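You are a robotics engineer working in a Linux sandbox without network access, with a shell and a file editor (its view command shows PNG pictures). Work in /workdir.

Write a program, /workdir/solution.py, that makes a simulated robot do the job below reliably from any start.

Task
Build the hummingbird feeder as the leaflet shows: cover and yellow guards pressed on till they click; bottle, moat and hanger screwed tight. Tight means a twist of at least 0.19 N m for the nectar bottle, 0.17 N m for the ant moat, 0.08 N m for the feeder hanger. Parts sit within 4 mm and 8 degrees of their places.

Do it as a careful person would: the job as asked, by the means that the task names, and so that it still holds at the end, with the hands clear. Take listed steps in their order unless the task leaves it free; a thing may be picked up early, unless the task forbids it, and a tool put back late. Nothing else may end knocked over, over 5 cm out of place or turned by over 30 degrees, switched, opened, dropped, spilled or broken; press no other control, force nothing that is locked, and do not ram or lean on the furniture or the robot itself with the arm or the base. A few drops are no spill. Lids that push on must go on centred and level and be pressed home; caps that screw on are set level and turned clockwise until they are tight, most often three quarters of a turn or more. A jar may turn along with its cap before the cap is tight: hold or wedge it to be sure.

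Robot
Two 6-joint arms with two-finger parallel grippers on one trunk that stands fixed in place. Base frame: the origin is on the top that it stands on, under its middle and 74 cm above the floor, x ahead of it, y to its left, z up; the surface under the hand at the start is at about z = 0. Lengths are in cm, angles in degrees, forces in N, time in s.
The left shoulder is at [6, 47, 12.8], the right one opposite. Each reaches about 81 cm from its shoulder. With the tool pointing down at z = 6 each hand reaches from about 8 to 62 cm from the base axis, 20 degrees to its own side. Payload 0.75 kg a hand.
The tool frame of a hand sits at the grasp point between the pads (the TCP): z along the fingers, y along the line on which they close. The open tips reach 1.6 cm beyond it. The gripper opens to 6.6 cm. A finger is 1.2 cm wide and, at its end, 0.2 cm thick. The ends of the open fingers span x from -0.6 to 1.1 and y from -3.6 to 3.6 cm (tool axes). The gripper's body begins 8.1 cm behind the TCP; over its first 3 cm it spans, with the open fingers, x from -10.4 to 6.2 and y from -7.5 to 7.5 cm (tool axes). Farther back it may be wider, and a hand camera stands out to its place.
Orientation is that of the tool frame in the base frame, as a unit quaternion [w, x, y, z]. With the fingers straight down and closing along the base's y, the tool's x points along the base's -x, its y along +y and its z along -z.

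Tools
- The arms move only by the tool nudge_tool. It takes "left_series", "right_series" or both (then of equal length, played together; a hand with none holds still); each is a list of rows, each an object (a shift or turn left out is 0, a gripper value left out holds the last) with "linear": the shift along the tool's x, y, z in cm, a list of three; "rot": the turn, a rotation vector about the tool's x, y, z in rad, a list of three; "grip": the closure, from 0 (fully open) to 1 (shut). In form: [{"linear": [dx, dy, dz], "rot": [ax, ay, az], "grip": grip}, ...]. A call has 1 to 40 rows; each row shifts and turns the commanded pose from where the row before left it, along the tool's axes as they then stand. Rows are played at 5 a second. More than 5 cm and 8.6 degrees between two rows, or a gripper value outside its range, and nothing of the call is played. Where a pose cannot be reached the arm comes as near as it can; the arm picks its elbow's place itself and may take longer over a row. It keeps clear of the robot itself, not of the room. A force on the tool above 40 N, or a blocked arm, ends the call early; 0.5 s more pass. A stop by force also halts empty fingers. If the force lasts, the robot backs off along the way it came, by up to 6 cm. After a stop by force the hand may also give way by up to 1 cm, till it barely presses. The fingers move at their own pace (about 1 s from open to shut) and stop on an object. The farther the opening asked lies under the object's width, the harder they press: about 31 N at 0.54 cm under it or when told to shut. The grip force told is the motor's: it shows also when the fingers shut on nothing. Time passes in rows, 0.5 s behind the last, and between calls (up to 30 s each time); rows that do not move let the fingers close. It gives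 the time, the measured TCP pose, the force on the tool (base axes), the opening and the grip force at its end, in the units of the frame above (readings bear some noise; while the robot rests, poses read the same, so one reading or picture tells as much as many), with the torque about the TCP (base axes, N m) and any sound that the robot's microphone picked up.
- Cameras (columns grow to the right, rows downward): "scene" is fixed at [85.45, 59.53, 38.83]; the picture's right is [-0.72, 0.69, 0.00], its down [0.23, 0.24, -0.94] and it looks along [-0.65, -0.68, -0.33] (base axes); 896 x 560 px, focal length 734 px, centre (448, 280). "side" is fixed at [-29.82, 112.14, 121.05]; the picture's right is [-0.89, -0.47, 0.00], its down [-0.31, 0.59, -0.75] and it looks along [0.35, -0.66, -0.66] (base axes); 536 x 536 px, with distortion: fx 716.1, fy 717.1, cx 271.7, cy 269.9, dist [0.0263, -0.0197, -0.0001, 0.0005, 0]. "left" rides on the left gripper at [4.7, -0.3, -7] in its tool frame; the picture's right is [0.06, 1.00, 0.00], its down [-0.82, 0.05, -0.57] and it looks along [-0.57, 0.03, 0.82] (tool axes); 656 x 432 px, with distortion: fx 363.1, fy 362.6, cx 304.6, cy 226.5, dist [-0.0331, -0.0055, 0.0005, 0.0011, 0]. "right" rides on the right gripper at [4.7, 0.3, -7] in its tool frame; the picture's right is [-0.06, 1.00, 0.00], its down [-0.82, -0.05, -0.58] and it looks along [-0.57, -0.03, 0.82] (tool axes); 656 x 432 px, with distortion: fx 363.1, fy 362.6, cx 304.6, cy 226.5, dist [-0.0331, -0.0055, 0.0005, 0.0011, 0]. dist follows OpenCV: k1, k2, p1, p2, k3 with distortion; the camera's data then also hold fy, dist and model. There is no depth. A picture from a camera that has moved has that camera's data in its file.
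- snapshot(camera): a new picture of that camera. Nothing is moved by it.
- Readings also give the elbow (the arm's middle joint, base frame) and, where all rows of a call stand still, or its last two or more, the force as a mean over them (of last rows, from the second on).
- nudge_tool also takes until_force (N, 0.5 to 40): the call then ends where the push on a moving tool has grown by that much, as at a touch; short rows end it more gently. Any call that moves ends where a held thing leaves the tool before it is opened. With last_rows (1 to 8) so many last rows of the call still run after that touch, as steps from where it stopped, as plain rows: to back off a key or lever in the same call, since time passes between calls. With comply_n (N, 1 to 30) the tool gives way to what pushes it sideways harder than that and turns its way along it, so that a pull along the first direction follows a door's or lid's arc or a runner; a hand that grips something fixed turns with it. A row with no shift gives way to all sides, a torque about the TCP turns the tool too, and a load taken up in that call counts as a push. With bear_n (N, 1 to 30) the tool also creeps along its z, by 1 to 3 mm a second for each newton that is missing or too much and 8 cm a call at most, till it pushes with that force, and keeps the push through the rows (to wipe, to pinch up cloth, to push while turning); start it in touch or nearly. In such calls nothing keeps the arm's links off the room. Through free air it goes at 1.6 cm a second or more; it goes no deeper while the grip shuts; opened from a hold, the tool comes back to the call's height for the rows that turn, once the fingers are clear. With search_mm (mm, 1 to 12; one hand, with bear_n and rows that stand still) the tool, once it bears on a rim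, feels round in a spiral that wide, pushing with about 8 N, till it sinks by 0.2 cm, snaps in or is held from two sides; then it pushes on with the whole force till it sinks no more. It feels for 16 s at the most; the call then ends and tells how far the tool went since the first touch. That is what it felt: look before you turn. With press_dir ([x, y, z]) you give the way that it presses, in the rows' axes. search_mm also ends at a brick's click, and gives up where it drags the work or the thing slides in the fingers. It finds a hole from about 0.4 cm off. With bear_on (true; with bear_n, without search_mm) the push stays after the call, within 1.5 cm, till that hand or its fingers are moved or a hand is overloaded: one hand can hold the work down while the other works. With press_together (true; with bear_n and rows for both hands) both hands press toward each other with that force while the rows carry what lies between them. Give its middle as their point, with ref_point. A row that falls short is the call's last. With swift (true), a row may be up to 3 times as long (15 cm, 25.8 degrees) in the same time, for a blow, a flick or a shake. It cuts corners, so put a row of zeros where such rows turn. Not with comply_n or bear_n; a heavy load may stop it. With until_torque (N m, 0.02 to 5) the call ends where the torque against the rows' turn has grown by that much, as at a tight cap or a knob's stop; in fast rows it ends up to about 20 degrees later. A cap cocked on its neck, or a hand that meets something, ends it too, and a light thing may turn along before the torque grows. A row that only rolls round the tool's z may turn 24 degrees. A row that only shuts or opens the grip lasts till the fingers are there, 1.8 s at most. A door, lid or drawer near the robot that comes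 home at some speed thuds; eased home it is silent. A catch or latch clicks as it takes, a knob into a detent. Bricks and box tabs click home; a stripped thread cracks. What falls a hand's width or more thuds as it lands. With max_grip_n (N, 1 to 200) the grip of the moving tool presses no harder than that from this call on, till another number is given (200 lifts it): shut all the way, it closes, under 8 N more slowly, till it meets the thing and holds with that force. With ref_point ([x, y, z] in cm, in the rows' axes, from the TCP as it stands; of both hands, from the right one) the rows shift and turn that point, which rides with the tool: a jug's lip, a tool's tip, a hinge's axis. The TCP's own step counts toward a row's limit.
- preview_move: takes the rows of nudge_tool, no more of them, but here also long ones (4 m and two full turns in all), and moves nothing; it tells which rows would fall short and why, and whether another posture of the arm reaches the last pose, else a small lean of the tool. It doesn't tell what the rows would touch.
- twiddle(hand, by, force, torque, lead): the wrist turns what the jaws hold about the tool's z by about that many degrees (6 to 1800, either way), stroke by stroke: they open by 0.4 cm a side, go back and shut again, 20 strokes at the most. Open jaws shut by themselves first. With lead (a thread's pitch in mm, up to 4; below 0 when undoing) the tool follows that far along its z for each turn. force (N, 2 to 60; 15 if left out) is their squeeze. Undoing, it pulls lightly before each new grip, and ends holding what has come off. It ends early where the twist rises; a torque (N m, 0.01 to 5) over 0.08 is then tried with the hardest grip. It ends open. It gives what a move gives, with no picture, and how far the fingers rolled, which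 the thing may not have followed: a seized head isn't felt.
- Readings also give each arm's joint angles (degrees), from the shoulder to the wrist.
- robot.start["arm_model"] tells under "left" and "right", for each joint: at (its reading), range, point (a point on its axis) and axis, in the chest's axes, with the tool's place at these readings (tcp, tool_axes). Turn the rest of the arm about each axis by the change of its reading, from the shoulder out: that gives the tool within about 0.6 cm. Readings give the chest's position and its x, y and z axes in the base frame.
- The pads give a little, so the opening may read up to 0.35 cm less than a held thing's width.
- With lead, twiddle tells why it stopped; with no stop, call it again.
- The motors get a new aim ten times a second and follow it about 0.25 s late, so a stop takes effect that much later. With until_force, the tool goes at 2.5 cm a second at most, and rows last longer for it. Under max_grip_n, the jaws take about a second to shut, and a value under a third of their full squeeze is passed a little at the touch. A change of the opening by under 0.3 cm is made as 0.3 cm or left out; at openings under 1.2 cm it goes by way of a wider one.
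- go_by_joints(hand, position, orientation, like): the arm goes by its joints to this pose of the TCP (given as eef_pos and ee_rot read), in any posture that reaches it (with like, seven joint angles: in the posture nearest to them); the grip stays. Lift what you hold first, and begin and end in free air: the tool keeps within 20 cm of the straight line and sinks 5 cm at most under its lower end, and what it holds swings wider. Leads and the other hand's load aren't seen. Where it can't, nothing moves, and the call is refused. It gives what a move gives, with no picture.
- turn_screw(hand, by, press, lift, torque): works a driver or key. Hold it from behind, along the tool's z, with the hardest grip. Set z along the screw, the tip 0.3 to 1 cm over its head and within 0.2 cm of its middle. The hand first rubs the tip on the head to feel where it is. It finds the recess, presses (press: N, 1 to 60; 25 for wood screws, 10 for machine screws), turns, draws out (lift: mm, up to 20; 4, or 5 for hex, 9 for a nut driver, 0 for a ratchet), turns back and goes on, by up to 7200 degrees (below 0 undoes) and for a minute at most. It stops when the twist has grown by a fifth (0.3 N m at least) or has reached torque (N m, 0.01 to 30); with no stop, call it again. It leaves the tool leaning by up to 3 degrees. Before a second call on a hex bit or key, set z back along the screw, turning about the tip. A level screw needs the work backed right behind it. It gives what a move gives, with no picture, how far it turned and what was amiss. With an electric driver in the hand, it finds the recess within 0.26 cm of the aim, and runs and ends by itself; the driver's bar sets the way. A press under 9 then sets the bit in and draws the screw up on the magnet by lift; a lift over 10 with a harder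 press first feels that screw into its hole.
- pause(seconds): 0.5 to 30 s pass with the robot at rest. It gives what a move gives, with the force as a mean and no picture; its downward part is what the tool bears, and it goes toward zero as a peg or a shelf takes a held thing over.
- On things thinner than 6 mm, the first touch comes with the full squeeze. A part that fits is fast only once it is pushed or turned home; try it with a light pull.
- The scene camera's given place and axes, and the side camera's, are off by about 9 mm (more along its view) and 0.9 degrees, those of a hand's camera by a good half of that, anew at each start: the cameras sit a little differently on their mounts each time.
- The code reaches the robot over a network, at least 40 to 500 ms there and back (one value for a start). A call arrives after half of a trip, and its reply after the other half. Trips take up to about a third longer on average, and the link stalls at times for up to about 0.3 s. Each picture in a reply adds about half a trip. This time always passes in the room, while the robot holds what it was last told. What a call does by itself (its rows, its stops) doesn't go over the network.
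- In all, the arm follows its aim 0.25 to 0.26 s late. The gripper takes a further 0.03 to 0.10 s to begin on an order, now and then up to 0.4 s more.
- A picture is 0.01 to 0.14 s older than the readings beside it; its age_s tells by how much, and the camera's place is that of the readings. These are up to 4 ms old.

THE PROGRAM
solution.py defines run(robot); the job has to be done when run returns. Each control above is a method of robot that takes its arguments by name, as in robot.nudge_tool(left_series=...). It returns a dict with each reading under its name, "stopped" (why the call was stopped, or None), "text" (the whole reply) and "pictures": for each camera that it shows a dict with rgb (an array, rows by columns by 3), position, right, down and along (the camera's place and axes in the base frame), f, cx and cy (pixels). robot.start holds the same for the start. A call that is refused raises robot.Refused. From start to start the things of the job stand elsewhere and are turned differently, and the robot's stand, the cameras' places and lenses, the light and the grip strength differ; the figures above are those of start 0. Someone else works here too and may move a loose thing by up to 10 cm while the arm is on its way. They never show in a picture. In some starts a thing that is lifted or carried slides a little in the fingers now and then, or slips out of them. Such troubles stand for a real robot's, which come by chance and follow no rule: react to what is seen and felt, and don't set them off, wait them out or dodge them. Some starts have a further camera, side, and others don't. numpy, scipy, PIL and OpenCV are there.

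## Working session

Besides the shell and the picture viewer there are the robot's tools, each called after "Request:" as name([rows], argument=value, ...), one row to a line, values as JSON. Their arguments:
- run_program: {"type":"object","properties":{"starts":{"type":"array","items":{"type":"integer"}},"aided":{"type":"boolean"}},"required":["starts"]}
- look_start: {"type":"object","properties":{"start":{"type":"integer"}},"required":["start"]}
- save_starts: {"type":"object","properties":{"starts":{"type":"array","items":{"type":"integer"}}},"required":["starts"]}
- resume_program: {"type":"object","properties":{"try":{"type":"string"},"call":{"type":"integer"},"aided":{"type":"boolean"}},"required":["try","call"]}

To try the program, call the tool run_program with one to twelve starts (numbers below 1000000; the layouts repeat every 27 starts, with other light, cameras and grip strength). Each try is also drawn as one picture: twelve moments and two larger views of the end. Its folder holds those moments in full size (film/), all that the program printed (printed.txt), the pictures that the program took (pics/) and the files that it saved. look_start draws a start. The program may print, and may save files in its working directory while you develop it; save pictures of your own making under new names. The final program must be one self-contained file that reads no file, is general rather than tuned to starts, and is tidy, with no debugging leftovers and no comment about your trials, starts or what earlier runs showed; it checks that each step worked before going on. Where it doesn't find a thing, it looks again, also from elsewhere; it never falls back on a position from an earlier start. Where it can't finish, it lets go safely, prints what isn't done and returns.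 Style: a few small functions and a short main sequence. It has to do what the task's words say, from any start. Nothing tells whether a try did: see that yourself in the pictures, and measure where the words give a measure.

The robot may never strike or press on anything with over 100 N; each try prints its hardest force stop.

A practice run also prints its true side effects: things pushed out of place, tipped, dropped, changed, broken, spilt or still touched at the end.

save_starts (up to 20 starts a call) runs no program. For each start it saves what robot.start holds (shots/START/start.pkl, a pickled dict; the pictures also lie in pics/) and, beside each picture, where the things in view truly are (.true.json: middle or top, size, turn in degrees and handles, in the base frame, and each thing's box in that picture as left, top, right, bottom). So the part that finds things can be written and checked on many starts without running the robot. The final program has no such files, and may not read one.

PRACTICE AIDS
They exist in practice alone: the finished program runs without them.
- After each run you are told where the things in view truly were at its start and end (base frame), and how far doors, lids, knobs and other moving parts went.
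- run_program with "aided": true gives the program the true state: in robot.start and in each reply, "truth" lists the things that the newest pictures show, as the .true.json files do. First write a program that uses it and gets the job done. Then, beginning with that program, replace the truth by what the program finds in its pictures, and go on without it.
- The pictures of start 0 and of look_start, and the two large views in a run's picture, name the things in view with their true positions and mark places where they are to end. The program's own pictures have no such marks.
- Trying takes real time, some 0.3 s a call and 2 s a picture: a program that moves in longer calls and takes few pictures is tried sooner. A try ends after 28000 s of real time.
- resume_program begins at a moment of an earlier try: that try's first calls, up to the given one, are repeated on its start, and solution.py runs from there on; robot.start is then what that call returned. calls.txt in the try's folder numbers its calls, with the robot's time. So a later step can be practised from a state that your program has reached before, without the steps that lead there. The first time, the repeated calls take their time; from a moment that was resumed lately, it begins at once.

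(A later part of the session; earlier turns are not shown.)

```bash
cd /workdir; cat src/j_plan.py src/k_hands.py
```

```text
# ---------------------------------------------------------------- choosing grasps

PITCHES = np.arange(-180, 180, 15)  # of the fingers, from the part's axis
RISE = 3.5                          # how far a part is lifted and lowered


@lru_cache
def grasps(kind):
    """Tool frames in a part's frame, by grip, pitch and turn about its axis; NaN where the hand would touch the part."""
    turns = turn(Z, np.arange(0, 360, 30 if kind is FLOWER else 15))
    pad, found = (0.0 if kind in SCREWED else 0.3, 0, 1.15), []
    for radius, height, width in kind.grips:
        G = turns @ shift((0, radius, height)) @ turn(Y, PITCHES)[:, None] @ TOOL_DOWN @ shift(np.negative(pad))
        shut, coming = hand_balls(width), hand_balls(opening(kind))[:, :3]
        points = np.vstack([shut[shut[:, 2] < 0.3, :3]] + [coming - back * Z for back in (0, 1, 2)])
        clear = np.array([kind.shape.distance(carry(row, points)).min(-1) > -0.03 for row in G])
        found.append(np.where(clear[..., None, None], G, np.nan))
    return np.array(found)


def opening(kind):
    return min(kind.grips[0][2] + 1.5, FULL_GAP)


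def standoff(kind, G):
    """How far the hand goes back from a grasp to be clear of the part."""
    skin = carry(inv(G), kind.shape.skin[::3])
    return np.maximum(3.0 - skin[..., 2].min(-1), 4.5)


def effort(bench, arm, part, T, G, slack=0.25):
    """The price of taking or leaving a part at pose(s) T with grasp(s) G; endless where it cannot be done."""
    tools = T @ G
    cost = np.full(tools.shape[:-2], np.inf)
    fair = (np.abs(tools[..., 2, 1]) < slack) & (tools[..., 2, 2] < 0.1)
    tools, back = tools[fair], np.multiply.outer(standoff(part.kind, np.broadcast_to(G, tools.shape)[fair]), -Z)
    if not len(tools):
        return cost
    q = arm.solve(np.stack([tools, tools @ shift(back / 2), tools @ shift(back), shift(RISE * Z) @ tools], 1))
    price = arm.awkwardness(q).max(1) + (tilt_of(tools @ TOOL_DOWN) / 40) ** 2 + (tools[:, 2, 1] / 0.15) ** 2
    price[np.abs(q - q[:, :1]).max((1, 2)) > 40] = np.inf
    for stop in range(3):
        left = np.isfinite(price)
        free = bench.clearance(arm, q[left, stop], hand_balls(opening(part.kind)), [part])
        price[left] += np.where(free < -slack, np.inf, np.maximum(1 - free / 0.5, 0) ** 2 - 10 * np.minimum(free, 0))
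    cost[fair] = price
    return cost


def efforts(bench, part, T, slack=0.25):
    """The prices of all grasps of a part at pose T, by arm, grip, pitch and turn."""
    G = grasps(part.kind)
    second_best = np.arange(len(G))[:, None, None] + (part.kind is FLOWER) * (np.arange(G.shape[2]) % 2)
    return np.array([effort(bench, arm, part, T, G, slack) for arm in bench.arms]) + 0.5 * second_best


def free_poses(bench, part, near, count=7):
    """Poses in which a part can be put on the bare table, near a place."""
    kind, found = part.kind, []
    spots = box_points((8, -36, 0), (48, 36, 0), 2)
    ways = [(heading, tilt, 0 if tilt in kind.rests else 1) for tilt in kind.stops for heading in range(0, 360 if tilt else 1, 45)]
    heading, tilt, drop = np.transpose(ways)
    turns = standing_on(kind, turn(Z, heading) @ turn(Y, tilt) @ turn(Z, 90 * (kind is HANGER)) @ shift(-kind.shape.middle), drop)
    margin = kind.shape.high[0] + 2.5
    spots = spots[bench.room(spots + 0.7 * Z, margin, [part], table=False) > 0]
    while len(spots) and len(found) < count:
        spot = spots[np.argmin(length(spots - near))]
        poses = shift(spot) @ turns
        poses = poses[bench.room(carry(poses, kind.shape.skin[::3]), 0, [part], table=False).min(-1) > 1.5]
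        found += [poses] if len(poses) else []
        spots = spots[length(spots - spot) > (5 if len(poses) else 1)]
    return [T for poses in found for T in poses]


def plan(bench, part, goal):
    """The arm and grasp for a part's next move, and where it is put down on the way if it cannot go straight to its goal."""
    takes, leaves = efforts(bench, part, part.T, 0.5), efforts(bench, part, goal).min(-1)
    cost, stop = takes.min(-1) + leaves, None
    if cost.min() > 6:
        best = cost.min()
        near = (part.middle() + 2 * goal[:3, 3]) / 3 * (1, 1, 0)
        for T in free_poses(bench, part, near):
            there = efforts(bench, part, T).min(-1)
            rest = min((there + leaves).min(), 12 + tilt_of(T) / 5 + length(T[:3, 3] - goal[:3, 3]) / 5)
            if (takes.min(-1) + there).min() + rest + 3 < best:
                cost, stop = takes.min(-1) + there, T
                best = cost.min() + rest + 3
    if not np.isfinite(cost.min()):
        raise Trouble(f"no hand can get at the {part.kind.name}")
    arm, grip, pitch = np.unravel_index(cost.argmin(), cost.shape)
    log('plan', part.kind.name, bench.arms[arm].name, 'pitch', PITCHES[pitch], 'grip', grip, 'cost', cost.min(), 'stop', None if stop is None else (stop[:3, 3], tilt_of(stop)))  # DEV
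    return bench.arms[arm], grasps(part.kind)[grip, pitch, takes[arm, grip, pitch].argmin()], stop
# ---------------------------------------------------------------- taking and leaving parts

def confirm(part, view):
    """The pose of a part as a new picture shows it, which must be about where it was."""
    tilt = 0.001 if part.T[2, 2] > 0.9999 else 1.5
    T, quality = fit(part.kind, [view], part.T, (0.2, 0.2, 0.03, tilt, tilt, 2), 0.4)
    log('  confirm', part.kind.name, quality, six_of(inv(part.T) @ T), true(part.kind, T))  # DEV
    if quality < 0.25:
        raise Trouble(f"the {part.kind.name} is not where it was")
    return T


def check_hold(arm):
    """Looks at whether the part has slid in the fingers, and notes how. Returns the view."""
    view, part, (first, hold) = arm.look(), arm.held, arm.gripped
    slide, likeness = slide_between(first, view, part.kind.shape, hold)
    arm.hold = slide @ hold
    part.T = arm.pose() @ arm.hold
    log('  hold', part.kind.name, 'gap', arm.gap(), true(part.kind, part.T))  # DEV
    dump('hold', arm, view)  # DEV
    return view


def grasp(bench, arm, part, G):
    bench.use(arm)
    arm.grip(opening(part.kind))
    bench.travel(arm, arm.solve(part.T @ G @ shift(-standoff(part.kind, G) * Z)))
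    part.T = confirm(part, arm.look())
    arm.line(arm.line_up(part.T @ G @ shift(-1.8 * Z), np.zeros(3)) @ part.T @ G, 0.7)
    log('  at grasp', six_of(inv(part.T @ G) @ arm.pose()), arm.read('ft_force'))  # DEV
    arm.grip()
    arm.held, arm.hold, arm.width = part, inv(arm.pose()) @ part.T, arm.gap()
    arm.hold[1, 3] = inv(G)[1, 3]
    log('  gripped', arm.gap(), arm.read('gripper_force'), arm.read('ft_force'))  # DEV
    if all(abs(arm.width - width) > 0.2 + 0.15 * width for _, _, width in part.kind.grips):
        arm.width = np.inf
        raise Trouble(f"the {part.kind.name} is not in the fingers")
    arm.gripped = arm.look(), arm.hold
    dump('grip', arm, arm.gripped[0])  # DEV


def carry_over(bench, arm, goal, turns):
    """Brings the part in hand over a goal, in the handiest of these turns about its axis. Returns the turn."""
    turns = turn(Z, turns)
    cost = effort(bench, arm, arm.held, goal @ turns, inv(arm.hold), 0.6)
    if not np.isfinite(cost.min()):
        raise Trouble(f"the {arm.held.kind.name} cannot be brought to its place")
    q = arm.solve(shift(RISE * Z) @ goal @ turns @ inv(arm.hold))
    best = np.argmin(cost + np.nan_to_num(length(q - arm.joints())) / 300)
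    bench.travel(arm, q[best])
    return turns[best]


def lower(arm, goal, depth):
    """Lowers the part in hand to a pose, from `depth` over it, unless it is held up. Returns how far above it stays."""
    tool, foot = goal @ inv(arm.hold), arm.hold[:3, 3]
    bias = arm.line_up(shift(depth * Z) @ tool, foot)
    unloaded = arm.read("ft_force")[2]
    for height in [*np.linspace(depth, 0, int(depth / 0.55) + 2)[1:], -0.25, -0.5]:
        arm.line(bias @ shift(height * Z) @ tool, 0.3)
        off, push = (arm.pose() @ arm.hold - goal)[:3, 3], arm.read("ft_force")[2] - unloaded
        log('    lower', height, off, push)  # DEV
        if off[2] < 0.2 or (off[2] > height + 0.25 and push > 6):
            break
        bias = shift(-0.5 * off * (1, 1, 0)) @ bias
    return off[2]


def bear_down(arm, newtons, point):
    """Presses a point of the tool down till the force is felt, or a click is heard. Returns the force felt."""
    felt, clicks = 0.0, arm.clicks
    for _ in range(14):
        felt = arm.bear(np.clip(newtons + 2 - felt, 3, 7), point)
        log('    bear', felt, arm.pose()[2, 3])  # DEV
        if felt > newtons or arm.clicks > clicks:
            break
    return felt


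def let_go(arm):
    """Opens the fingers and draws them back."""
    part, back = arm.held, standoff(arm.held.kind, inv(arm.hold))
    if not part.fitted:
        part.T = arm.pose() @ arm.hold
    arm.grip(max(opening(part.kind), arm.gap() + 1))
    arm.held = None
    arm.line(arm.pose() @ shift(-back * Z))


def put_down(bench, arm, T):
    """Sets the part in hand on the table."""
    T = T @ carry_over(bench, arm, T, np.arange(0, 360, 15))
    check_hold(arm)
    lower(arm, T, 1.0)
    let_go(arm)


def fetch(bench, part, goal):
    """Takes a part so that it can go to its goal, with stops on the way if it has to. Returns the arm that holds it."""
    for _ in range(4):
        arm, G, stop = plan(bench, part, goal)
        grasp(bench, arm, part, G)
        arm.line(shift(RISE * Z) @ arm.pose())
        check_hold(arm)
        if stop is None:
            return arm
        put_down(bench, arm, stop)
        bench.inspect(part)
    raise Trouble(f"the {part.kind.name} cannot be taken the right way up")


def withdraw(bench, arm):
    """Puts aside what an arm holds, wherever it was broken off, and parks it."""
    part = arm.held
    with suppress(Trouble):
        if part and not part.fitted and arm.holds():
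            arm.line(shift(RISE * Z) @ arm.pose())
            check_hold(arm)
            poses = free_poses(bench, part, part.middle())
            costs = [effort(bench, arm, part, T @ turn(Z, np.arange(0, 360, 15)), inv(arm.hold), 0.6).min() for T in poses]
            if poses:
                put_down(bench, arm, poses[np.argmin(costs)])
    with suppress(Trouble):
        if arm.held:
            let_go(arm)
        elif bench.clearance(arm, arm.joints()) < 1:
            arm.line(arm.pose() @ shift(-5 * Z))
    if part and not part.fitted:
        bench.parts.remove(part)
    with suppress(Trouble):
        bench.park(arm)
```

```bash
cd /workdir; cat src/l_build.py src/z_main.py; cat dev/stub.py
```

```text
# ---------------------------------------------------------------- building the feeder

CLICK_FORCE, STEADYING = 30, 18     # N


def free_seats(bench, kind):
    """The places on the feeder, in its frame and at the table's height, where a part of this kind is lacking."""
    taken = [inv(bench.feeder()) @ part.T for part in bench.fitted(kind)]
    return [seat for seat in (NOZZLES if kind.count > 1 else [np.eye(4)])
            if all(length((seat - T)[:2, 3]) > 2 for T in taken)]


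def resting_height(kind):
    """How high a part sits once it is put on, and before it is screwed down."""
    return HEIGHTS[kind][1 if kind in SCREWED else 2]


def sits(bench, T, seat, height):
    """Whether a part at pose T is level on a seat, at this height."""
    off = (inv(bench.feeder() @ seat @ shift(height * Z)) @ T)[:3, 3]
    return length(off[:2]) < 0.35 and abs(off[2]) < 0.35 and tilt_of(T) < 7


def claim(bench, part, seat, height):
    """Notes that a part is on its seat."""
    T = bench.feeder() @ seat @ shift(height * Z)
    part.T, part.fitted = T @ turn(Z, azimuth((inv(T) @ part.T)[:3, 0])), True
    bench.parts.sort(key=lambda other: KINDS.index(other.kind))


def seen_at(bench, part, seat, height):
    """Whether a close look shows a part on its seat. Notes where the feeder is meanwhile."""
    kind = STUD if part.kind is BOTTLE else part.kind
    views = bench.close_views(Part(kind, part.T), slant=65 if part.kind in SCREWED else 48)
    tilt = {STUD: 0.001, GUARD: 1, FLOWER: 2}.get(kind, 10)
    T, quality = fit(kind, views, part.T, (1, 1, 1, tilt, tilt, 10), 0.6 if kind.count > 1 else 1.2)
    if kind is RING:
        T, quality = pose_at(RING, views, part.middle(), [height], T)
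    log('SEEN', kind.name, quality, (inv(bench.feeder() @ seat @ shift(height * Z)) @ T)[:3, 3], tilt_of(T), true(kind, T))  # DEV
    if kind in (COVER, FLOWER, GUARD):
        bench.locate(views, 1.0)
    elif quality > 0.22 and abs(T[2, 3] - height) < 0.35 and tilt_of(T) < 7:
        bench.move_feeder(shift((T - bench.feeder())[:3, 3] * (1, 1, 0)))
    if not part.fitted:
        part.T = T
    return quality > 0.22 and sits(bench, T, seat, height)


ASIDE = np.vstack([np.zeros(3), around(6, 0.28)[[3, 2, 4, 1, 5, 0], :3, 3]]) - 0.07 * X   # x points away from the shoulder
TIP = np.array([0.35, 0, 1.6])      # the end of the shut fingers


def ease_on(bench, arm, seat):
    """Lowers the part in hand onto its seat, trying round about if it lands on the rim. Returns the command before any push."""
    kind, (start, rest, _) = arm.held.kind, HEIGHTS[arm.held.kind]
    way = carry_over(bench, arm, bench.feeder() @ seat @ shift(rest * Z), np.arange(0, 360, 90 if kind is COVER else 15))
    for aside in carry(turn(Z, azimuth((bench.feeder() - arm.shoulder)[:3, 3])), ASIDE):
        view, clicks = check_hold(arm), arm.clicks
        if kind in (RING, FLOWER, GUARD):
            bench.locate([view])
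        goal = shift(aside) @ bench.feeder() @ seat @ shift(rest * Z) @ way
        log('  goal', true(bench.base().kind, bench.base().T))  # DEV
        left, eased = lower(arm, goal, start - rest), arm.sent
        if left < 0.4 and kind is not RING and arm.clicks == clicks:
            bear_down(arm, 8 if kind is COVER else 4, arm.hold[:3, 3])
        if arm.clicks > clicks or (arm.pose() @ arm.hold)[2, 3] < rest + (0.12 if kind is COVER else 0.4):
            return eased
        arm.line(shift(RISE * Z) @ goal @ inv(arm.hold))
    raise Trouble(f"the {kind.name} does not go on")


def press_by_tips(arm, place):
    """Presses down on a place with the ends of the shut fingers."""
    tool = shift(place - carry(arm.pose(), TIP[None])[0]) @ arm.pose()
    arm.grip()
    arm.line(arm.line_up(shift(0.8 * Z) @ tool, TIP) @ tool, 0.3)
    bear_down(arm, CLICK_FORCE, TIP)
    arm.line(tool @ shift(-4.5 * Z))


def put_on(bench, part, seat):
    """Brings a loose part to its seat, and presses it home if it is one that clicks."""
    kind, height = part.kind, resting_height(part.kind)
    arm = fetch(bench, part, bench.feeder() @ seat @ shift(HEIGHTS[kind][1] * Z))
    clicks = arm.clicks
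    try:
        eased = ease_on(bench, arm, seat)
        if kind in CLICKING and arm.clicks == clicks:
            bear_down(arm, CLICK_FORCE, arm.hold[:3, 3])
        log('  left at', (arm.pose() @ arm.hold)[2, 3], arm.clicks - clicks)  # DEV
        arm.send([eased])
        let_go(arm)
        part.T = shift((height - part.T[2, 3]) * Z) @ part.T
        if kind is GUARD and arm.clicks == clicks:
            press_by_tips(arm, part.T[:3, 3] + 1.75 * Z)
    finally:
        if kind in CLICKING and arm.clicks > clicks:
            claim(bench, part, seat, height)
    if kind in CLICKING and not part.fitted:
        raise Trouble(f"the {kind.name} did not click")
    if seen_at(bench, part, seat, height):
        claim(bench, part, seat, height)
    if not part.fitted:
        raise Trouble(f"the {kind.name} does not sit right")


SWEPT = Shape(*[tube(0, radius, low, 30) for radius, low in ((4.5, -1.6), (5.7, 1), (7, 3), (8.2, 7), (11, 9))])   # by a rolling hand


def steady(bench, arm, other_tool):
    """Presses shut fingers on the cover's rim so that the feeder cannot spin, out of the other hand's way."""
    spots = bench.base().T @ around(4, 5.1) @ shift(1.45 * Z)
    slants = turn(Z, np.arange(-60, 61, 15))[:, None, None] @ turn(Y, np.arange(20, 70, 8))[:, None] @ turn(Z, np.arange(0, 360, 45))
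    tools = (spots[:, None] @ slants.reshape(-1, 4, 4) @ TOOL_DOWN @ shift(-TIP)).reshape(-1, 4, 4)
    q = arm.solve(np.stack([tools, tools @ shift(-5 * Z)], 1))
    cost = arm.awkwardness(q).max(1) + (tilt_of(tools @ TOOL_DOWN) / 50) ** 2
    left, hand = np.isfinite(cost), hand_balls(0)
    points, radii = arm.body(q[left, 0], hand[hand[:, 2] < 0.5])
    apart = (SWEPT.distance(points - other_tool[:3, 3]) - radii).min(-1)
    free = np.minimum(bench.room(points, radii).min(-1), bench.clearance(arm, q[left, 1], hand) - 1)
    cost[left] += np.where((apart < 0.7) | (free < 0.1), np.inf, np.maximum(4 - apart, 0) ** 2 / 2)
    best = cost.argmin()
    if not np.isfinite(cost[best]):
        raise Trouble("the feeder cannot be held")
    log('steady', q[best, 0], tilt_of(tools[best] @ TOOL_DOWN), cost[best], apart[cost[left].argmin()])  # DEV
    bench.use(arm)
    arm.grip()
    bench.travel(arm, q[best, 1])
    arm.line(shift(0.5 * Z) @ tools[best])
    arm.line(shift(-0.2 * Z) @ tools[best], 0.4)
    bear_down(arm, STEADYING, TIP)
    log('  tip', (arm.pose() - tools[best])[:3, 3])  # DEV
    if length((arm.pose() - tools[best])[:3, 3]) > 0.8:
        raise Trouble("the fingers have missed the cover")
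    bench.busy = None


def screw(arm, kind):
    """Turns the part between the open fingers clockwise till the twist has risen twice running. Returns whether it has."""
    centred, rises = arm.sent[:5], 0
    for _ in range(14):
        if arm.sent[5] > 20:
            arm.grip(FULL_GAP)
            arm.roll(-180, 23)
            arm.send([np.r_[centred, arm.sent[5]]])
        if arm.gap() > 6:
            arm.grip()
            if abs(arm.gap() - kind.grips[0][2]) > 0.6:
                raise Trouble(f"the {kind.name} is not in the fingers")
            arm.bear(3, np.zeros(3))
        stroke = (24, 3) if rises else (min(180, 150 - arm.sent[5]), 6)
        rises = rises + 1 if arm.roll(*stroke, until_torque=1.5 * SCREWED[kind]) else 0
        log('  stroke', rises, arm.joints()[5], arm.gap(), arm.pose()[:3, 3], arm.read('moment')[2], arm.read('ft_force')[2])  # DEV
        probe(arm, rises)  # DEV
        if rises == 2:
            break
        if rises:
            bear_down(arm.other, STEADYING, TIP)
    arm.grip(FULL_GAP)
    return rises == 2


def tighten(bench, part):
    """Screws a part down, with one hand over it and the other on the feeder's cover."""
    kind = part.kind
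    bench.look_at_feeder()
    arm = bench.nearest_arm(part.middle(), 0)
    pads = (9.5 if kind is BOTTLE else kind.grips[0][1]) + 1.15
    tools = part.T @ shift(pads * Z) @ turn(Z, [0, 180]) @ TOOL_DOWN
    tool = tools[np.nan_to_num(np.abs(arm.solve(tools)[:, 5] + 70), nan=np.inf).argmin()]
    out = azimuth(tool[:3, 3] - arm.shoulder[:3, 3])
    leans = turn(Z, out) @ turn(Y, -np.arange(0, 20, 4)) @ turn(Z, -out)
    overs = shift(tool[:3, 3] + (kind.shape.high[2] + 2.6 - pads) * Z) @ leans @ shift(-tool[:3, 3]) @ tool
    over = overs[(arm.awkwardness(arm.solve(overs)) + 0.1 * np.arange(len(overs))).argmin()]
    if np.isnan(arm.solve(np.array([tool, over]))).any():
        raise Trouble(f"the {kind.name} is too far away to be turned")
    steady(bench, arm.other, tool)
    bench.travel(arm, arm.solve(over))
    arm.line_up(tool, np.zeros(3))
    tight = screw(arm, kind)
    rolled = turn(Z, azimuth((inv(tool) @ arm.pose())[:3, 0]))
    turned = part.T @ inv(rolled)
    arm.line(over @ rolled)
    bench.park(arm)
    arm.other.line(arm.other.pose() @ shift(-5 * Z))
    bench.park(arm.other)
    bench.look_at_feeder()
    part.T = turned
    claim(bench, part, np.eye(4), HEIGHTS[kind][2])
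    part.tight = tight and seen_at(bench, part, np.eye(4), HEIGHTS[kind][2])
    if not part.tight:
        raise Trouble(f"the {kind.name} is not tight")
# ---------------------------------------------------------------- the job

def to_do(bench):
    """The kinds of parts that still need work, in the leaflet's order."""
    return [kind for kind in KINDS if sum(part.tight or kind not in SCREWED for part in bench.fitted(kind)) < kind.count]


def next_step(bench, troubles):
    kind = to_do(bench)[0]
    if kind in SCREWED and bench.fitted(kind):
        return tighten(bench, bench.fitted(kind)[0])
    parts = bench.loose(kind)
    if not parts:
        raise Trouble(f"the {kind.name} is not to be found")
    part = parts[troubles % len(parts)]
    bench.inspect(part)
    if kind is BASIN:
        part.fitted = True
        return
    seat = min(free_seats(bench, kind), key=lambda seat: length((bench.feeder() @ seat - part.T)[:3, 3]))
    if kind not in CLICKING and sits(bench, part.T, seat, resting_height(kind)):
        claim(bench, part, seat, resting_height(kind))
    else:
        put_on(bench, part, seat)


def build(bench):
    """Works through the leaflet. After a trouble it clears its hands, looks at everything anew and goes on."""
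    troubles = 0
    while to_do(bench) and troubles < 12:
        try:
            next_step(bench, troubles)
            checkpoint(bench)  # DEV
        except Trouble as trouble:
            print(f"Trouble: {trouble}.")
            log('TROUBLE', trouble)  # DEV
            checkpoint(bench, trouble)  # DEV
            troubles += 1
            for arm in bench.arms:
                withdraw(bench, arm)
            with suppress(Trouble):
                bench.survey(25 * (troubles - 1) % 100)


def run(robot):
    reading = dict(robot.start)
    arms = [Arm(robot, name, reading) for name in ("left", "right")]
    arms[0].other, arms[1].other = arms[::-1]
    try:
        bench = Bench(arms, first_look(arms))
    except Trouble as trouble:
        return print(f"Nothing is done: {trouble}.")
    checkpoint(bench)  # DEV
    build(bench)
    for arm in arms:
        withdraw(bench, arm)
    left = ", ".join(kind.name for kind in to_do(bench))
    print(f"Not done: {left}." if left else "The feeder is built.")
"""Development runner: logs, truth comparisons, checkpoints; resumes from a checkpoint."""
import sys,os,pickle,glob,traceback; sys.path.insert(0,'/workdir/dev')
from ov import *
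from devlib import log
ST={}
def true(kind,T):
    kind=BOTTLE if kind is STUD else kind
    R=ST['R']; m=middle_of(kind,T); c=[t for t in R.truth or [] if t['name']==TN.get(kind.name)]
    if not c: return ''
    t=min(c,key=lambda t:length(m-t['centre'])); return 'ERR %s t%d y%d'%(np.round(m-t['centre'],2),t['tilt'],wrap(azimuth(T[:3,0])-t['yaw'],kind.period or 360) if kind is COVER else 0)
def checkpoint(B,trouble=None):
    R=ST['R']; B.arms[0].reading.pop('pictures',None); n=ST['n0']+R.n
    for a in B.arms:
        if not a.held: a.gripped=None
    pickle.dump(B,open('b%d.pkl'%n,'wb')); log('== CP',n,'t%d'%B.arms[0].reading['time_s'],'todo',len(to_do(B)),time.strftime('%H:%M'))
    if trouble:
        ST['tr']=ST.get('tr',0)+1
        if ST['tr']>ST['max']: raise SystemExit
    elif ST['until'] and (not to_do(B) or KINDS.index(to_do(B)[0])>=ST['until']): raise SystemExit
def dump(tag,arm,view):
    import copy
    R=ST['R']; v=copy.copy(view); v.__dict__={k:x for k,x in view.__dict__.items() if k not in('colours','clear')}; v.known_edges={}
    a=copy.copy(arm); a.reading={k:x for k,x in arm.reading.items() if k not in('pictures','truth')}; v.arm=a
    os.makedirs('d',exist_ok=True); pickle.dump(dict(tag=tag,view=v,kind=arm.held.kind,hold=arm.hold,tool=arm.pose(),truth=R.truth),open('d/%04d_%s.pkl'%(ST['n0']+R.n,tag),'wb'))
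S.probe=lambda *a: None; S.dump=dump; S.true=true; S.checkpoint=checkpoint
def go(robot,src=None,troubles=2,until=None,pre=None):
    """src: None, or 'NNN:call' of the try resumed"""
    R=devlib.Rec(robot); ST.update(R=R,n0=0,max=troubles,until=until)
    try:
        start=os.getcwd().split('start')[-1].split('_')[0]
        if src is None and robot.start['time_s']<1: return S.run(R)
        if src is None:
            import re
            c=[(abs(int(m[2])+.5-robot.start['time_s']),-int(f.split('/')[-2][:3]),m[1]) for f in glob.glob(f'/workdir/runs/*_start{start}/log.txt') for m in re.finditer(r'== CP (\d+) t(\d+)',open(f).read())]
            c=min(c); src='%03d:%s'%(-c[1],c[2]); log('resumed',src,c[0])
        name,n=src.split(':'); ST['n0']=int(n)
        B=pickle.load(open(f'/workdir/runs/{name}_start{start}/b{n}.pkl','rb')); reading=dict(robot.start); reading.pop('pictures',None)
        for a,b in zip(B.arms,B.arms[::-1]): a.robot=R; a.reading=reading; a.other=b; a.barred=getattr(a,'barred',[])
        if pre: pre(B,R)
        S.build(B)
        for a in B.arms: S.withdraw(B,a)
    except SystemExit: print('halted')
    except Exception: log(traceback.format_exc()); print(traceback.format_exc()[-300:])
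def yaws(arm):
    R=ST['R']; R.snapshot(camera='scene'); g=lambda n:([t for t in R.truth or [] if t['name']==n]+[dict(yaw=0)])[0]
    y=[g(n)['yaw'] for n in('feeder cover','nectar bottle','ant moat','feeder hanger')]
    return 'yaws %d %s'%(y[0],wrap(np.diff(y)))
S.probe=lambda arm,rises: log('   ',yaws(arm)) if rises and ST['R'].truth else None
def start_number(): return int(os.getcwd().split('start')[-1].split('_')[0])
def weak_guards():
    """test of the fingertip press: the held guard is not pressed"""
    real=S.bear_down
    S.bear_down=lambda arm,n,p: 0 if arm.held and arm.held.kind is GUARD and n>10 else real(arm,n,p)
```

```bash
cd /workdir; cat src/c_view.py src/d_calib.py src/e_tour.py src/f_fit.py; cat tools/ctx.sh tools/sum.sh
```

```text
# ---------------------------------------------------------------- pictures

class View:
    """A hand camera's picture, with the place it was truly taken from."""

    def __init__(self, picture, arm):
        self.arm, self.q, self.gap, self.rgb = arm, arm.joints(), arm.read("finger_gap"), picture["rgb"]
        self.K = np.array([[picture["f"], 0, picture["cx"]], [0, picture.get("fy", picture["f"]), picture["cy"]], [0, 0, 1]])
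        self.dist = np.array(picture.get("dist", np.zeros(5)), float)
        self.told = shift(picture["position"])
        self.told[:3, :3] = Rotation.from_matrix(np.c_[picture["right"], picture["down"], picture["along"]]).as_matrix()
        self.known_edges = {}
        self.locate()

    def place(self, errors):
        return self.arm.correction(self.q, errors) @ self.told @ frame(errors[6:12])

    def locate(self):
        self.T = self.place(self.arm.errors)
        self.eye = self.T[:3, 3]

    def pixels(self, points):
        c = ((points - self.eye) @ self.T[:3, :3]).astype(np.float32)
        depth = np.maximum(c[..., 2], 0.1)
        x, y = c[..., 0] / depth, c[..., 1] / depth
        r2 = np.minimum(x * x + y * y, 2.0)
        k1, k2, p1, p2, k3 = self.dist.tolist()
        (fx, _, cx), (_, fy, cy), _ = self.K.tolist()
        gain = 1 + r2 * (k1 + r2 * (k2 + r2 * k3)) + 2 * np.clip(p1 * y + p2 * x, -0.01, 0.01)
        return np.stack([fx * (x * gain + p2 * r2) + cx, fy * (y * gain + p1 * r2) + cy], -1).clip(-5e3, 5e3)

    def rays(self, pixels):
        flat = cv2.undistortPoints(np.asarray(pixels, float).reshape(-1, 1, 2), self.K, self.dist)[:, 0]
        return unit(np.c_[flat, np.ones(len(flat))]) @ self.T[:3, :3].T

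    def sample(self, image, points):
        """An image's values where a list or a grid of points is seen."""
        pixels = self.pixels(points).reshape(len(points), -1, 2)
        values = [cv2.remap(image, rows, None, cv2.INTER_LINEAR) for rows in np.array_split(pixels, len(points) // 30000 + 1)]
        return np.vstack(values).reshape(points.shape[:-1] + image.shape[2:])

    def wood(self):
        rgb = cv2.GaussianBlur(self.rgb, (0, 0), 1.0).astype(np.float32) + 1
        a, b = np.log(rgb[..., 0] / rgb[..., 1]), np.log(rgb[..., 1] / rgb[..., 2])
        mask = (rgb[..., 1] > 45) & (a > 0.05) & (a < 0.42) & (b > 0.18) & (b < 0.85)
        return cv2.erode(mask.astype(np.uint8), np.ones((7, 7), np.uint8))

    @cached_property
    def clear(self):
        """1 where the hand's own fingers are not in the way."""
        mask = np.ones(self.rgb.shape[:2], np.uint8)
        for side in (-1, 1):
            corners = self.pixels(carry(self.arm.tool_at(self.q), finger_corners(self.gap, side)))
            cv2.fillConvexPoly(mask, cv2.convexHull(corners.astype(np.int32)), 0)
        return cv2.erode(mask, np.ones((9, 9), np.uint8), borderValue=0)

    @cached_property
    def colours(self):
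        """For each colour, how much of it the pixels have; 128 is where it begins."""
        r, g, b = cv2.split(cv2.GaussianBlur(self.rgb.astype(np.float32), (0, 0), 0.6) * self.arm.cast.astype(np.float32))
        red = (r - g - np.abs(g - b)) / (np.abs(r - np.minimum(g, b)) + 25)
        white = np.minimum(b, g) / (np.maximum(r, g) + 12)
        milky = cv2.morphologyEx(white, cv2.MORPH_CLOSE, np.ones((7, 7), np.uint8))
        flush = cv2.GaussianBlur((r - g) / (r + g + 20), (0, 0), 0.6)
        stripe = cv2.morphologyEx(flush, cv2.MORPH_TOPHAT, np.ones((9, 9), np.uint8)) * (milky > 0.58) - 0.03
        levels = {"red": red - 0.36, "yellow": (np.minimum(g, r) - b) / (g + b + 20) - 0.3 * np.maximum(red, 0) - 0.43,
                  "green": (g - np.maximum(r, b)) / (g + r + 20) - 0.05, "white": white - 0.66, "milky": milky - 0.63,
                  "stripe": 3 * stripe, "striped": cv2.blur(np.float32(stripe > 0), (25, 25)) - 0.08,
                  "board": cv2.blur(red, (5, 5))}
        return {name: np.clip(128 + 250 * level, 0, 255).astype(np.uint8) for name, level in levels.items()}

    def edges(self, colour):
        """Rays along the outlines of a colour."""
        if colour not in self.known_edges:
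            level, found = self.colours[colour] - 127.5, [(0, 0)]
            for a, b, step in ((level[:, :-1], level[:, 1:], (1, 0)), (level[:-1], level[1:], (0, 1))):
                i, j = np.nonzero((a * b < 0) & (self.clear[:a.shape[0], :a.shape[1]] > 0))
                found.append(np.c_[j, i] + (a[i, j] / (a[i, j] - b[i, j]))[:, None] * step)
            self.known_edges[colour] = self.rays(np.vstack(found))
        return self.known_edges[colour]

    def creases(self):
        """An image of all sharp changes in the picture: their directions as vectors of twice the angle, 0 elsewhere."""
        tone = np.uint8(110 * np.log(cv2.GaussianBlur(self.rgb, (0, 0), 1.4) / 30 + 1))
        x, y = [cv2.Sobel(tone, cv2.CV_32F, *order) for order in ((1, 0), (0, 1))]
        sharp = (cv2.Canny(tone, 10, 20, L2gradient=True) > 0) * self.clear
        ways = np.dstack([(x * x - y * y).sum(-1), (2 * x * y).sum(-1)])
        return ways * (sharp / (length(ways) + 800))[..., None]

    def share(self, colour, points):
        """How many of the points are in sight, and how many of them show the colour."""
        seen = self.sample(self.clear, points) > 0
        return seen, seen & (self.sample(self.colours[colour], points) > 127)


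def table_grid(corner, size, step, height=0.0):
    x, y = np.meshgrid(corner[0] + step * np.arange(size[0]), corner[1] + step * np.arange(size[1]), indexing="ij")
    return np.stack([x, y, np.full(x.shape, height)], -1).astype(np.float32)
# ---------------------------------------------------------------- calibration on the table's grain

ERROR_SPREAD = np.array([2, 1, 1, 3, 2, 3, .5, .5, 1.2, .5, .5, .5, .2, .2, .2, .4, .4, .1])


def grain_spots(view, step=0.1, half=9):
    """Specks of the wood grain: their places on the table, their looks, and their rays in the camera."""
    corner = view.eye[:2] + 10 * view.T[:2, 2] - 25
    grid = table_grid(corner, (500, 500), step)
    grey = view.sample(np.log(cv2.cvtColor(view.rgb, cv2.COLOR_RGB2GRAY).astype(np.float32) + 8), grid)
    mask = view.sample(view.wood(), grid).astype(np.float32) * (length(grid - view.eye) ** 2 < 65 * view.eye[2])
    mask = mask.astype(np.float32)

    def smooth(sigma):
        return cv2.GaussianBlur(grey * mask, (0, 0), sigma) / (cv2.GaussianBlur(mask, (0, 0), sigma) + 1e-4)

    grain = (smooth(1.0) - smooth(4.0)) * mask
    soft = cv2.GaussianBlur(grain, (0, 0), 1.0)
    xx, yy, xy = [cv2.Sobel(soft, -1, *order) for order in ((2, 0), (0, 2), (1, 1))]
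    peak = xx * yy - xy * xy
    found = (peak == cv2.dilate(peak, np.ones((5, 5)))) & (peak > np.maximum(0.13 * (xx + yy) ** 2, 1e-5))
    found &= (cv2.blur(mask, (2 * half + 1,) * 2) > 0.9) & (cv2.erode(mask, np.ones((9, 9))) > 0)
    i, j = np.nonzero(found[half:-half, half:-half]) + np.array([[half], [half]])
    around = np.arange(-half, half + 1, 2)
    looks = (grain - cv2.blur(grain, (21, 1)))[i[:, None, None] + around[:, None], j[:, None, None] + around]
    looks = looks.reshape(len(i), len(around) ** 2)
    finer = [0.5 * (a - b) / (a + b - 2 * peak[i, j] - 1e-12)
             for a, b in ((peak[i - 1, j], peak[i + 1, j]), (peak[i, j - 1], peak[i, j + 1]))]
    spots = grid[i, j] + step * np.c_[finer[0], finer[1], np.zeros(len(i))]
    return spots[:, :2], unit(looks - looks.mean(1, keepdims=True)), (spots - view.eye) @ view.T[:3, :3]


def same_spots(a, b, reach):
    """Rays to the specks that two views share."""
    if min(len(a[0]), len(b[0])) < 12:
        return None
    a, b = [[column[cKDTree(other[0]).query(own[0])[0] < reach] for column in own] for own, other in ((a, b), (b, a))]
    if min(len(a[0]), len(b[0])) < 12:
        return None
    likeness = np.where(cdist(a[0], b[0]) < reach, a[1] @ b[1].T, -1)
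    j = likeness.argmax(1)
    i = np.flatnonzero((likeness.max(1) > 0.6) & (likeness.argmax(0)[j] == np.arange(len(j))))
    if len(i) < 12:
        return None
    agree = cv2.findHomography(a[0][i], b[0][j[i]], cv2.RANSAC, 0.15)[1]
    i = i[agree.ravel() > 0] if agree is not None else i[:0]
    if len(i) < 12:
        return None
    i = i[np.linspace(0, len(i) - 1, min(len(i), 80)).astype(int)]
    return a[2][i], b[2][j[i]]


def calibrate(arms, views, reach):
    """Fits the arms' errors so that all views agree on where the grain lies. Returns the misfit in pixels."""
    spots = [grain_spots(view) for view in views]
    pairs = [(m, n, same_spots(spots[m], spots[n], reach)) for m in range(len(views)) for n in range(m)]
    pairs = [pair for pair in pairs if pair[2]]
    if len(pairs) < len(views):
        return np.inf
    first, second = [np.concatenate([[pair[k]] * len(pair[2][0]) for pair in pairs]) for k in (0, 1)]
    rays_a, rays_b = [np.vstack([pair[2][k] for pair in pairs]) for k in (0, 1)]
    spread = np.tile(ERROR_SPREAD, 2)

    def misfit(x):
        T = np.array([view.place(x.reshape(2, -1)[arms.index(view.arm)]) for view in views])
        ray = np.einsum("nij,nj->ni", T[first, :3, :3], rays_a)
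        spot = T[first, :3, 3] - ray * (T[first, 2, 3] / ray[:, 2])[:, None]
        seen = np.einsum("nji,nj->ni", T[second, :3, :3], spot - T[second, :3, 3])
        return views[0].K[0, 0] * (seen[:, :2] / seen[:, 2:] - rays_b[:, :2] / rays_b[:, 2:])

    def residuals(x):
        off = misfit(x)
        return np.r_[(off / (1 + length(off)[:, None] ** 2) ** 0.25).ravel(), x / spread]

    x = least_squares(residuals, np.concatenate([arm.errors for arm in arms]), x_scale=spread, max_nfev=15).x
    for arm, errors in zip(arms, x.reshape(2, -1)):
        arm.errors = errors
    for view in views:
        view.locate()
    log('calib', len(pairs), len(first), np.median(length(misfit(x))), x.reshape(2, -1))  # DEV
    return np.median(length(misfit(x)))


def cast_of(views):
    """Colour gains that give the table its usual colour."""
    wood = np.vstack([view.rgb[view.wood() > 0][::20] for view in views]).astype(float)
    return [1.24, 1.0, 0.67] / np.median(wood / wood[:, 1:2], axis=0)
# ---------------------------------------------------------------- looking round

# Where the left hand looks from, and the right one in mirror image: x, y, z, lean, yaw, bank.
TOUR = [(25, 41, 19, -28, -25, 0), (39, 37, 19, -8, 10, 0), (39, 20, 19, -5, 20, 0), (32, 8, 19, 5, 35, 0),
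        (24, 4, 19, 10, -70, 0), (15, 19, 20, -15, -15, 0), (23, 24, 19, -22, 15, 15), (27, 16, 19, 0, 110, -20),
        (33, 8, 19, 35, 160, 0), (37, 34, 19, 10, 165, 0), (28, 22, 19, 10, -130, 15), (27, 30, 19, -5, -60, -20),
        (27, 36, 20, -10, 35, 0)]
PARK = (24, 46, 24)


def parked(arm):
    return arm.solve(arm.leaning(np.multiply(PARK, (1, arm.side, 1))))


def tour_stops(arm, higher=0.0, turned=0.0):
    return np.array([arm.solve(arm.leaning((x, arm.side * y, z + higher), lean, yaw + turned, bank))
                     for x, y, z, lean, yaw, bank in TOUR])


def first_look(arms):
    """Looks over the table from above all that lies on it, and calibrates the arms on what they saw."""
    views = []
    arms[1].swing(parked(arms[1]))
    for attempt in range(3):
        for arm in arms:
            stops = tour_stops(arm, attempt, 20 * attempt)
            for q in stops[np.isfinite(stops).all(-1)]:
                arm.swing(q)
                views.append(arm.look())
            arm.swing(parked(arm))
            arm.cast = cast_of([view for view in views if view.arm is arm])
        if max(calibrate(arms, views, 5.0), calibrate(arms, views, 0.8)) < 1.6:
            return views
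    raise Trouble("the cameras' pictures do not agree")
# ---------------------------------------------------------------- fitting shapes to pictures

def trust(view, place):
    return 1 / (1 + (length(place - view.eye) / 20) ** 2)


def rays_near(views, colour, middle, radius, most):
    """Eyes and rays of a colour's outlines that pass through a ball, each weighted by its length of outline."""
    found = [np.zeros((0, 7))]
    for view in views:
        rays, way = view.edges(colour), middle - view.eye
        rays = rays[(length(np.cross(rays, way)) < radius) & (rays @ way > 0)]
        stride = len(rays) // most + 1
        rays, weight = rays[::stride], stride * trust(view, middle) * length(way) / view.K[0, 0] / 1.3
        found.append(np.c_[np.tile(view.eye, (len(rays), 1)), rays, np.full(len(rays), weight)])
    return np.split(np.vstack(found), [3, 6], axis=1)


def fit(kind, views, guess, spread, reach=0.6, most=200):
    """The pose near `guess` at which a part fits the outlines of its colours, and how well it does (0 to about 1).

    `spread` is how far the guess may be off, as a shift and a turn about the part's middle.
    """
    middle = middle_of(kind, guess)
    pivot = shift(middle)
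    bundles = [(shape, *rays_near(views, colour, middle, kind.shape.radius + reach, most)) for colour, shape in kind.looks.items()]
    x, stiffness = np.zeros(6), np.diag(1.0 / np.square(spread))
    for width in np.geomspace(reach, 0.16, int(5 + 4 * reach)).tolist() + [0.16] * 2:
        moved = pivot @ frame(x)
        T = moved @ inv(pivot) @ guess
        H, pull, outline = stiffness.copy(), -stiffness @ x, 0.0
        for shape, eyes, rays, weights in bundles:
            own_rays = rays @ T[:3, :3]
            points, off = shape.graze(carry(inv(T), eyes), own_rays, width)
            normal = shape.slope(points)
            normal = unit(normal - own_rays * (normal * own_rays).sum(1, keepdims=True) + 1e-9) @ T[:3, :3].T
            lever = np.radians(np.cross(carry(T, points) - moved[:3, 3], normal))
            J = np.c_[normal, lever]
            w = weights[:, 0] * np.maximum(1 - (off / width) ** 2, 0) ** 2
            H, pull, outline = H + 400 * (J.T * w) @ J, pull + 400 * J.T @ (w * off), outline + w.sum()
        x = x + np.linalg.solve(H, pull)
    T = pivot @ frame(x) @ inv(pivot) @ guess
    seen, shown = showing(kind, views, T)
    return T, shown / (seen + 0.01) * outline / (kind.outline * (seen + 0.02))


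def showing(kind, views, T):
    """How much of a part at T is in sight, and how much shows its colour, summed over the views."""
    points = carry(T, kind.shape.inside)
    return sum((trust(view, T[:3, 3]) * np.mean(view.share(kind.colour, points), axis=1) for view in views), np.zeros(2))


PAD = shift(1.15 * Z)               # the middle of the pads, in the tool frame


def slide_between(first, view, shape, hold):
    """How a shape, gripped at `hold`, has moved in the tool frame between two pictures; and how alike it looks in them."""
    tool, before, after = first.arm.tool_at(first.q) @ PAD, first.creases(), view.creases()
    i, j = np.nonzero(length(before) > 0.5)
    depths = length(carry(tool @ inv(PAD) @ hold, shape.middle[None]) - first.eye) + shape.radius * np.linspace(-1.1, 1.1, 70)
    points = carry(inv(tool), first.eye + first.rays(np.c_[j, i])[:, None] * depths[:, None])
    outside = shape.distance(carry(inv(hold) @ PAD, points))
    on = np.flatnonzero(outside.min(1) < 0.1)
    on = on[::len(on) // 400 + 1]
    points, ways = points[on, np.maximum(outside[on], 0.03).argmin(1)], before[i[on], j[on]]
    best = np.zeros(6)
    for blur, step, count in ((3.0, 0.15, 9), (1.5, 0.05, 4), (1.0, 0.02, 3)):
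        tries = best + step * box_points([-count] * 3, [count] * 3, 1) @ [[1, 0, 0, 0, 0, 0], [0, 0, 1, 0, 0, 0], [0, 0, 0, 0, 20, 0]]
        field = cv2.GaussianBlur(after, (0, 0), blur) * 2.5 * blur
        likeness = np.einsum("tpk,pk->t", first.sample(field, carry(tool @ frame(tries), points)), ways) / max(len(on), 1)
        pick = np.argmax(likeness - length(tries / [1, 1, 1, 1, 20, 1]) * 0.15 / blur)
        best = tries[pick]
    log('   slide', best[[0, 2, 4]], likeness[pick], len(on))  # DEV
    return PAD @ frame(best) @ inv(PAD), likeness[pick]
#!/bin/bash
# tools/ctx.sh RUN PATTERN BEFORE AFTER [N]: log around the N-th match
grep -v "^ *\[ *[-0-9. ]*\]*$\|stock\|calib${X:+\|$X}" runs/$1*/log.txt | sed 's/  */ /g; s/\[ /[/g; s/ \]/]/g' | cut -c1-${W:-125} > /tmp/ctx.txt
n=$(grep -n "$2" /tmp/ctx.txt | sed -n "${5:-1}p" | cut -d: -f1)
sed -n "$((n>$3?n-$3:1)),$((n+$4))p" /tmp/ctx.txt | awk '/^ (bear|off|lower|slide)/{printf "%s", $0; next}{print}'
#!/bin/bash
# short log of a run
W=${W:-120} V="travel\|stock\|calib\|^ *\[\| off \|lower [01]\.[1-9]\|lower [12]\|at grasp\|gripped\|confirm\|goal\|bear\|locate${X:+\|$X}" tools/lg.sh $1
```

```bash
cd /workdir; for s in 33 41 42; do echo "#### $s"; X="travel" tools/ctx.sh 033_start$s "does not go on" 26 0 1 | cut -c1-130; done
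```

```text
#### 33
 slide [-0.01 0.04 0.8] 0.27 241 hold bee guard gap 1.51 ERR [-0.5 0.08 0.05] t90 y0
 locate cover 0.53 [0.05 -0.13 -0.01] ERR [-0.64 0.08 0.01] t0 y0
 goal ERR [-0.64 0.08 0.02] t0 y0
 off [-0.15 0.09 -0.16] off [-0.11 0. -0.03] off [-0.14 0.01 0.11] off [-0.02 -0.05 0.11] lower 0.52 [0.01 -0. 0.67] 5.40 lower 0.
 locate cover 0.53 [-0.08 -0.02 -0.01] ERR [-0.62 0.06 0.01] t0 y0
 goal ERR [-0.62 0.06 0.02] t0 y0
 off [0.07 0.03 -0.22] lower 0.52 [-0.04 -0.02 0.67] 0.50 lower 0.00 [0.01 -0.13 0.65] 8.80 slide [-0.01 0.04 1.4] 0.24 241 hold b
 locate cover 0.49 [0.03 -0.06 -0.02] ERR [-0.59 0. 0.01] t0 y0
 goal ERR [-0.59 0. 0.02] t0 y0
 off [-0.21 0.13 -0.09] off [-0.07 0.09 0.04] off [-0.02 -0.06 0.16] lower 0.52 [-0. 0.09 0.68] 5.20 lower 0.00 [0. -0.06 0.69] 8.
#### 41
 locate cover 0.70 [-0.06 -0.24 -0.] ERR [0.12 0.16 0.02] t0 y0
 goal ERR [0.12 0.16 0.02] t0 y0
 off [0.03 0.06 -0.27] lower 0.52 [0.05 -0.16 1.3] 4.30 lower 0.00 [0.06 -0.18 1.3] 7.80 slide [0. 0. 0.] 0.36 206 hold bee guard 
 locate cover 0.44 [-0. 0. -0.] ERR [0.11 0.26 0.02] t0 y0
 goal ERR [0.11 0.26 0.02] t0 y0
 off [-0.3 -0.1 -0.27] off [-0.31 0.07 -0.27] off [-0.3 0.08 -0.28] off [-0.27 0.04 -0.28] lower 0.52 [0.16 -0.14 1.32] 9.20 slide
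 locate cover 0.48 [-0.14 -0.13 0.] ERR [0.17 0.23 0.03] t0 y0
 goal ERR [0.17 0.23 0.02] t0 y0
 off [-0.23 0.08 -0.27] off [-0.21 0.12 -0.28] off [-0.15 0.06 -0.27] off [-0.12 0.06 -0.27] lower 0.52 [0.11 -0.07 1.31] 0.90 low
#### 42
 lower -0.25 [-0.01 -0.14 0.54] 7.40 slide [-0.1 0.1 -8.6] 0.52 285 hold bee guard gap 1.43 ERR [-0.09 0.06 -0.21] t1 y0
 locate cover 0.71 [0.02 0.06 -0.02] ERR [-0.03 -0.13 0.01] t0 y4
 goal ERR [-0.03 -0.13 0.02] t0 y5
 off [0.08 -0.37 -0.08] off [0.04 -0.22 0.16] off [-0.03 -0.09 0.08] lower 0.52 [0.06 -0.27 0.57] -0.90 lower 0.00 [0.08 -0.38 0.5
 locate cover 0.50 [-0. -0.09 -0.01] ERR [-0.04 -0.12 0.02] t0 y5
 goal ERR [-0.04 -0.12 0.02] t0 y3
 off [-0.03 -0.01 -0.2] lower 0.52 [-0.09 0. 0.62] 0.80 lower 0.00 [-0.01 -0.21 0.47] 9.30 slide [-0.07 0.04 -10.] 0.47 285 hold b
 locate cover 0.53 [0.03 -0.03 -0.01] ERR [-0.01 -0.14 0.02] t0 y2
 goal ERR [-0.01 -0.14 0.02] t0 y4
 off [0.05 -0.13 -0.37] off [0. -0.09 0.09] lower 0.52 [0.01 -0.15 0.69] -0.60 lower 0.00 [0.05 -0.34 0.56] 3.20 lower -0.25 [0.07
```

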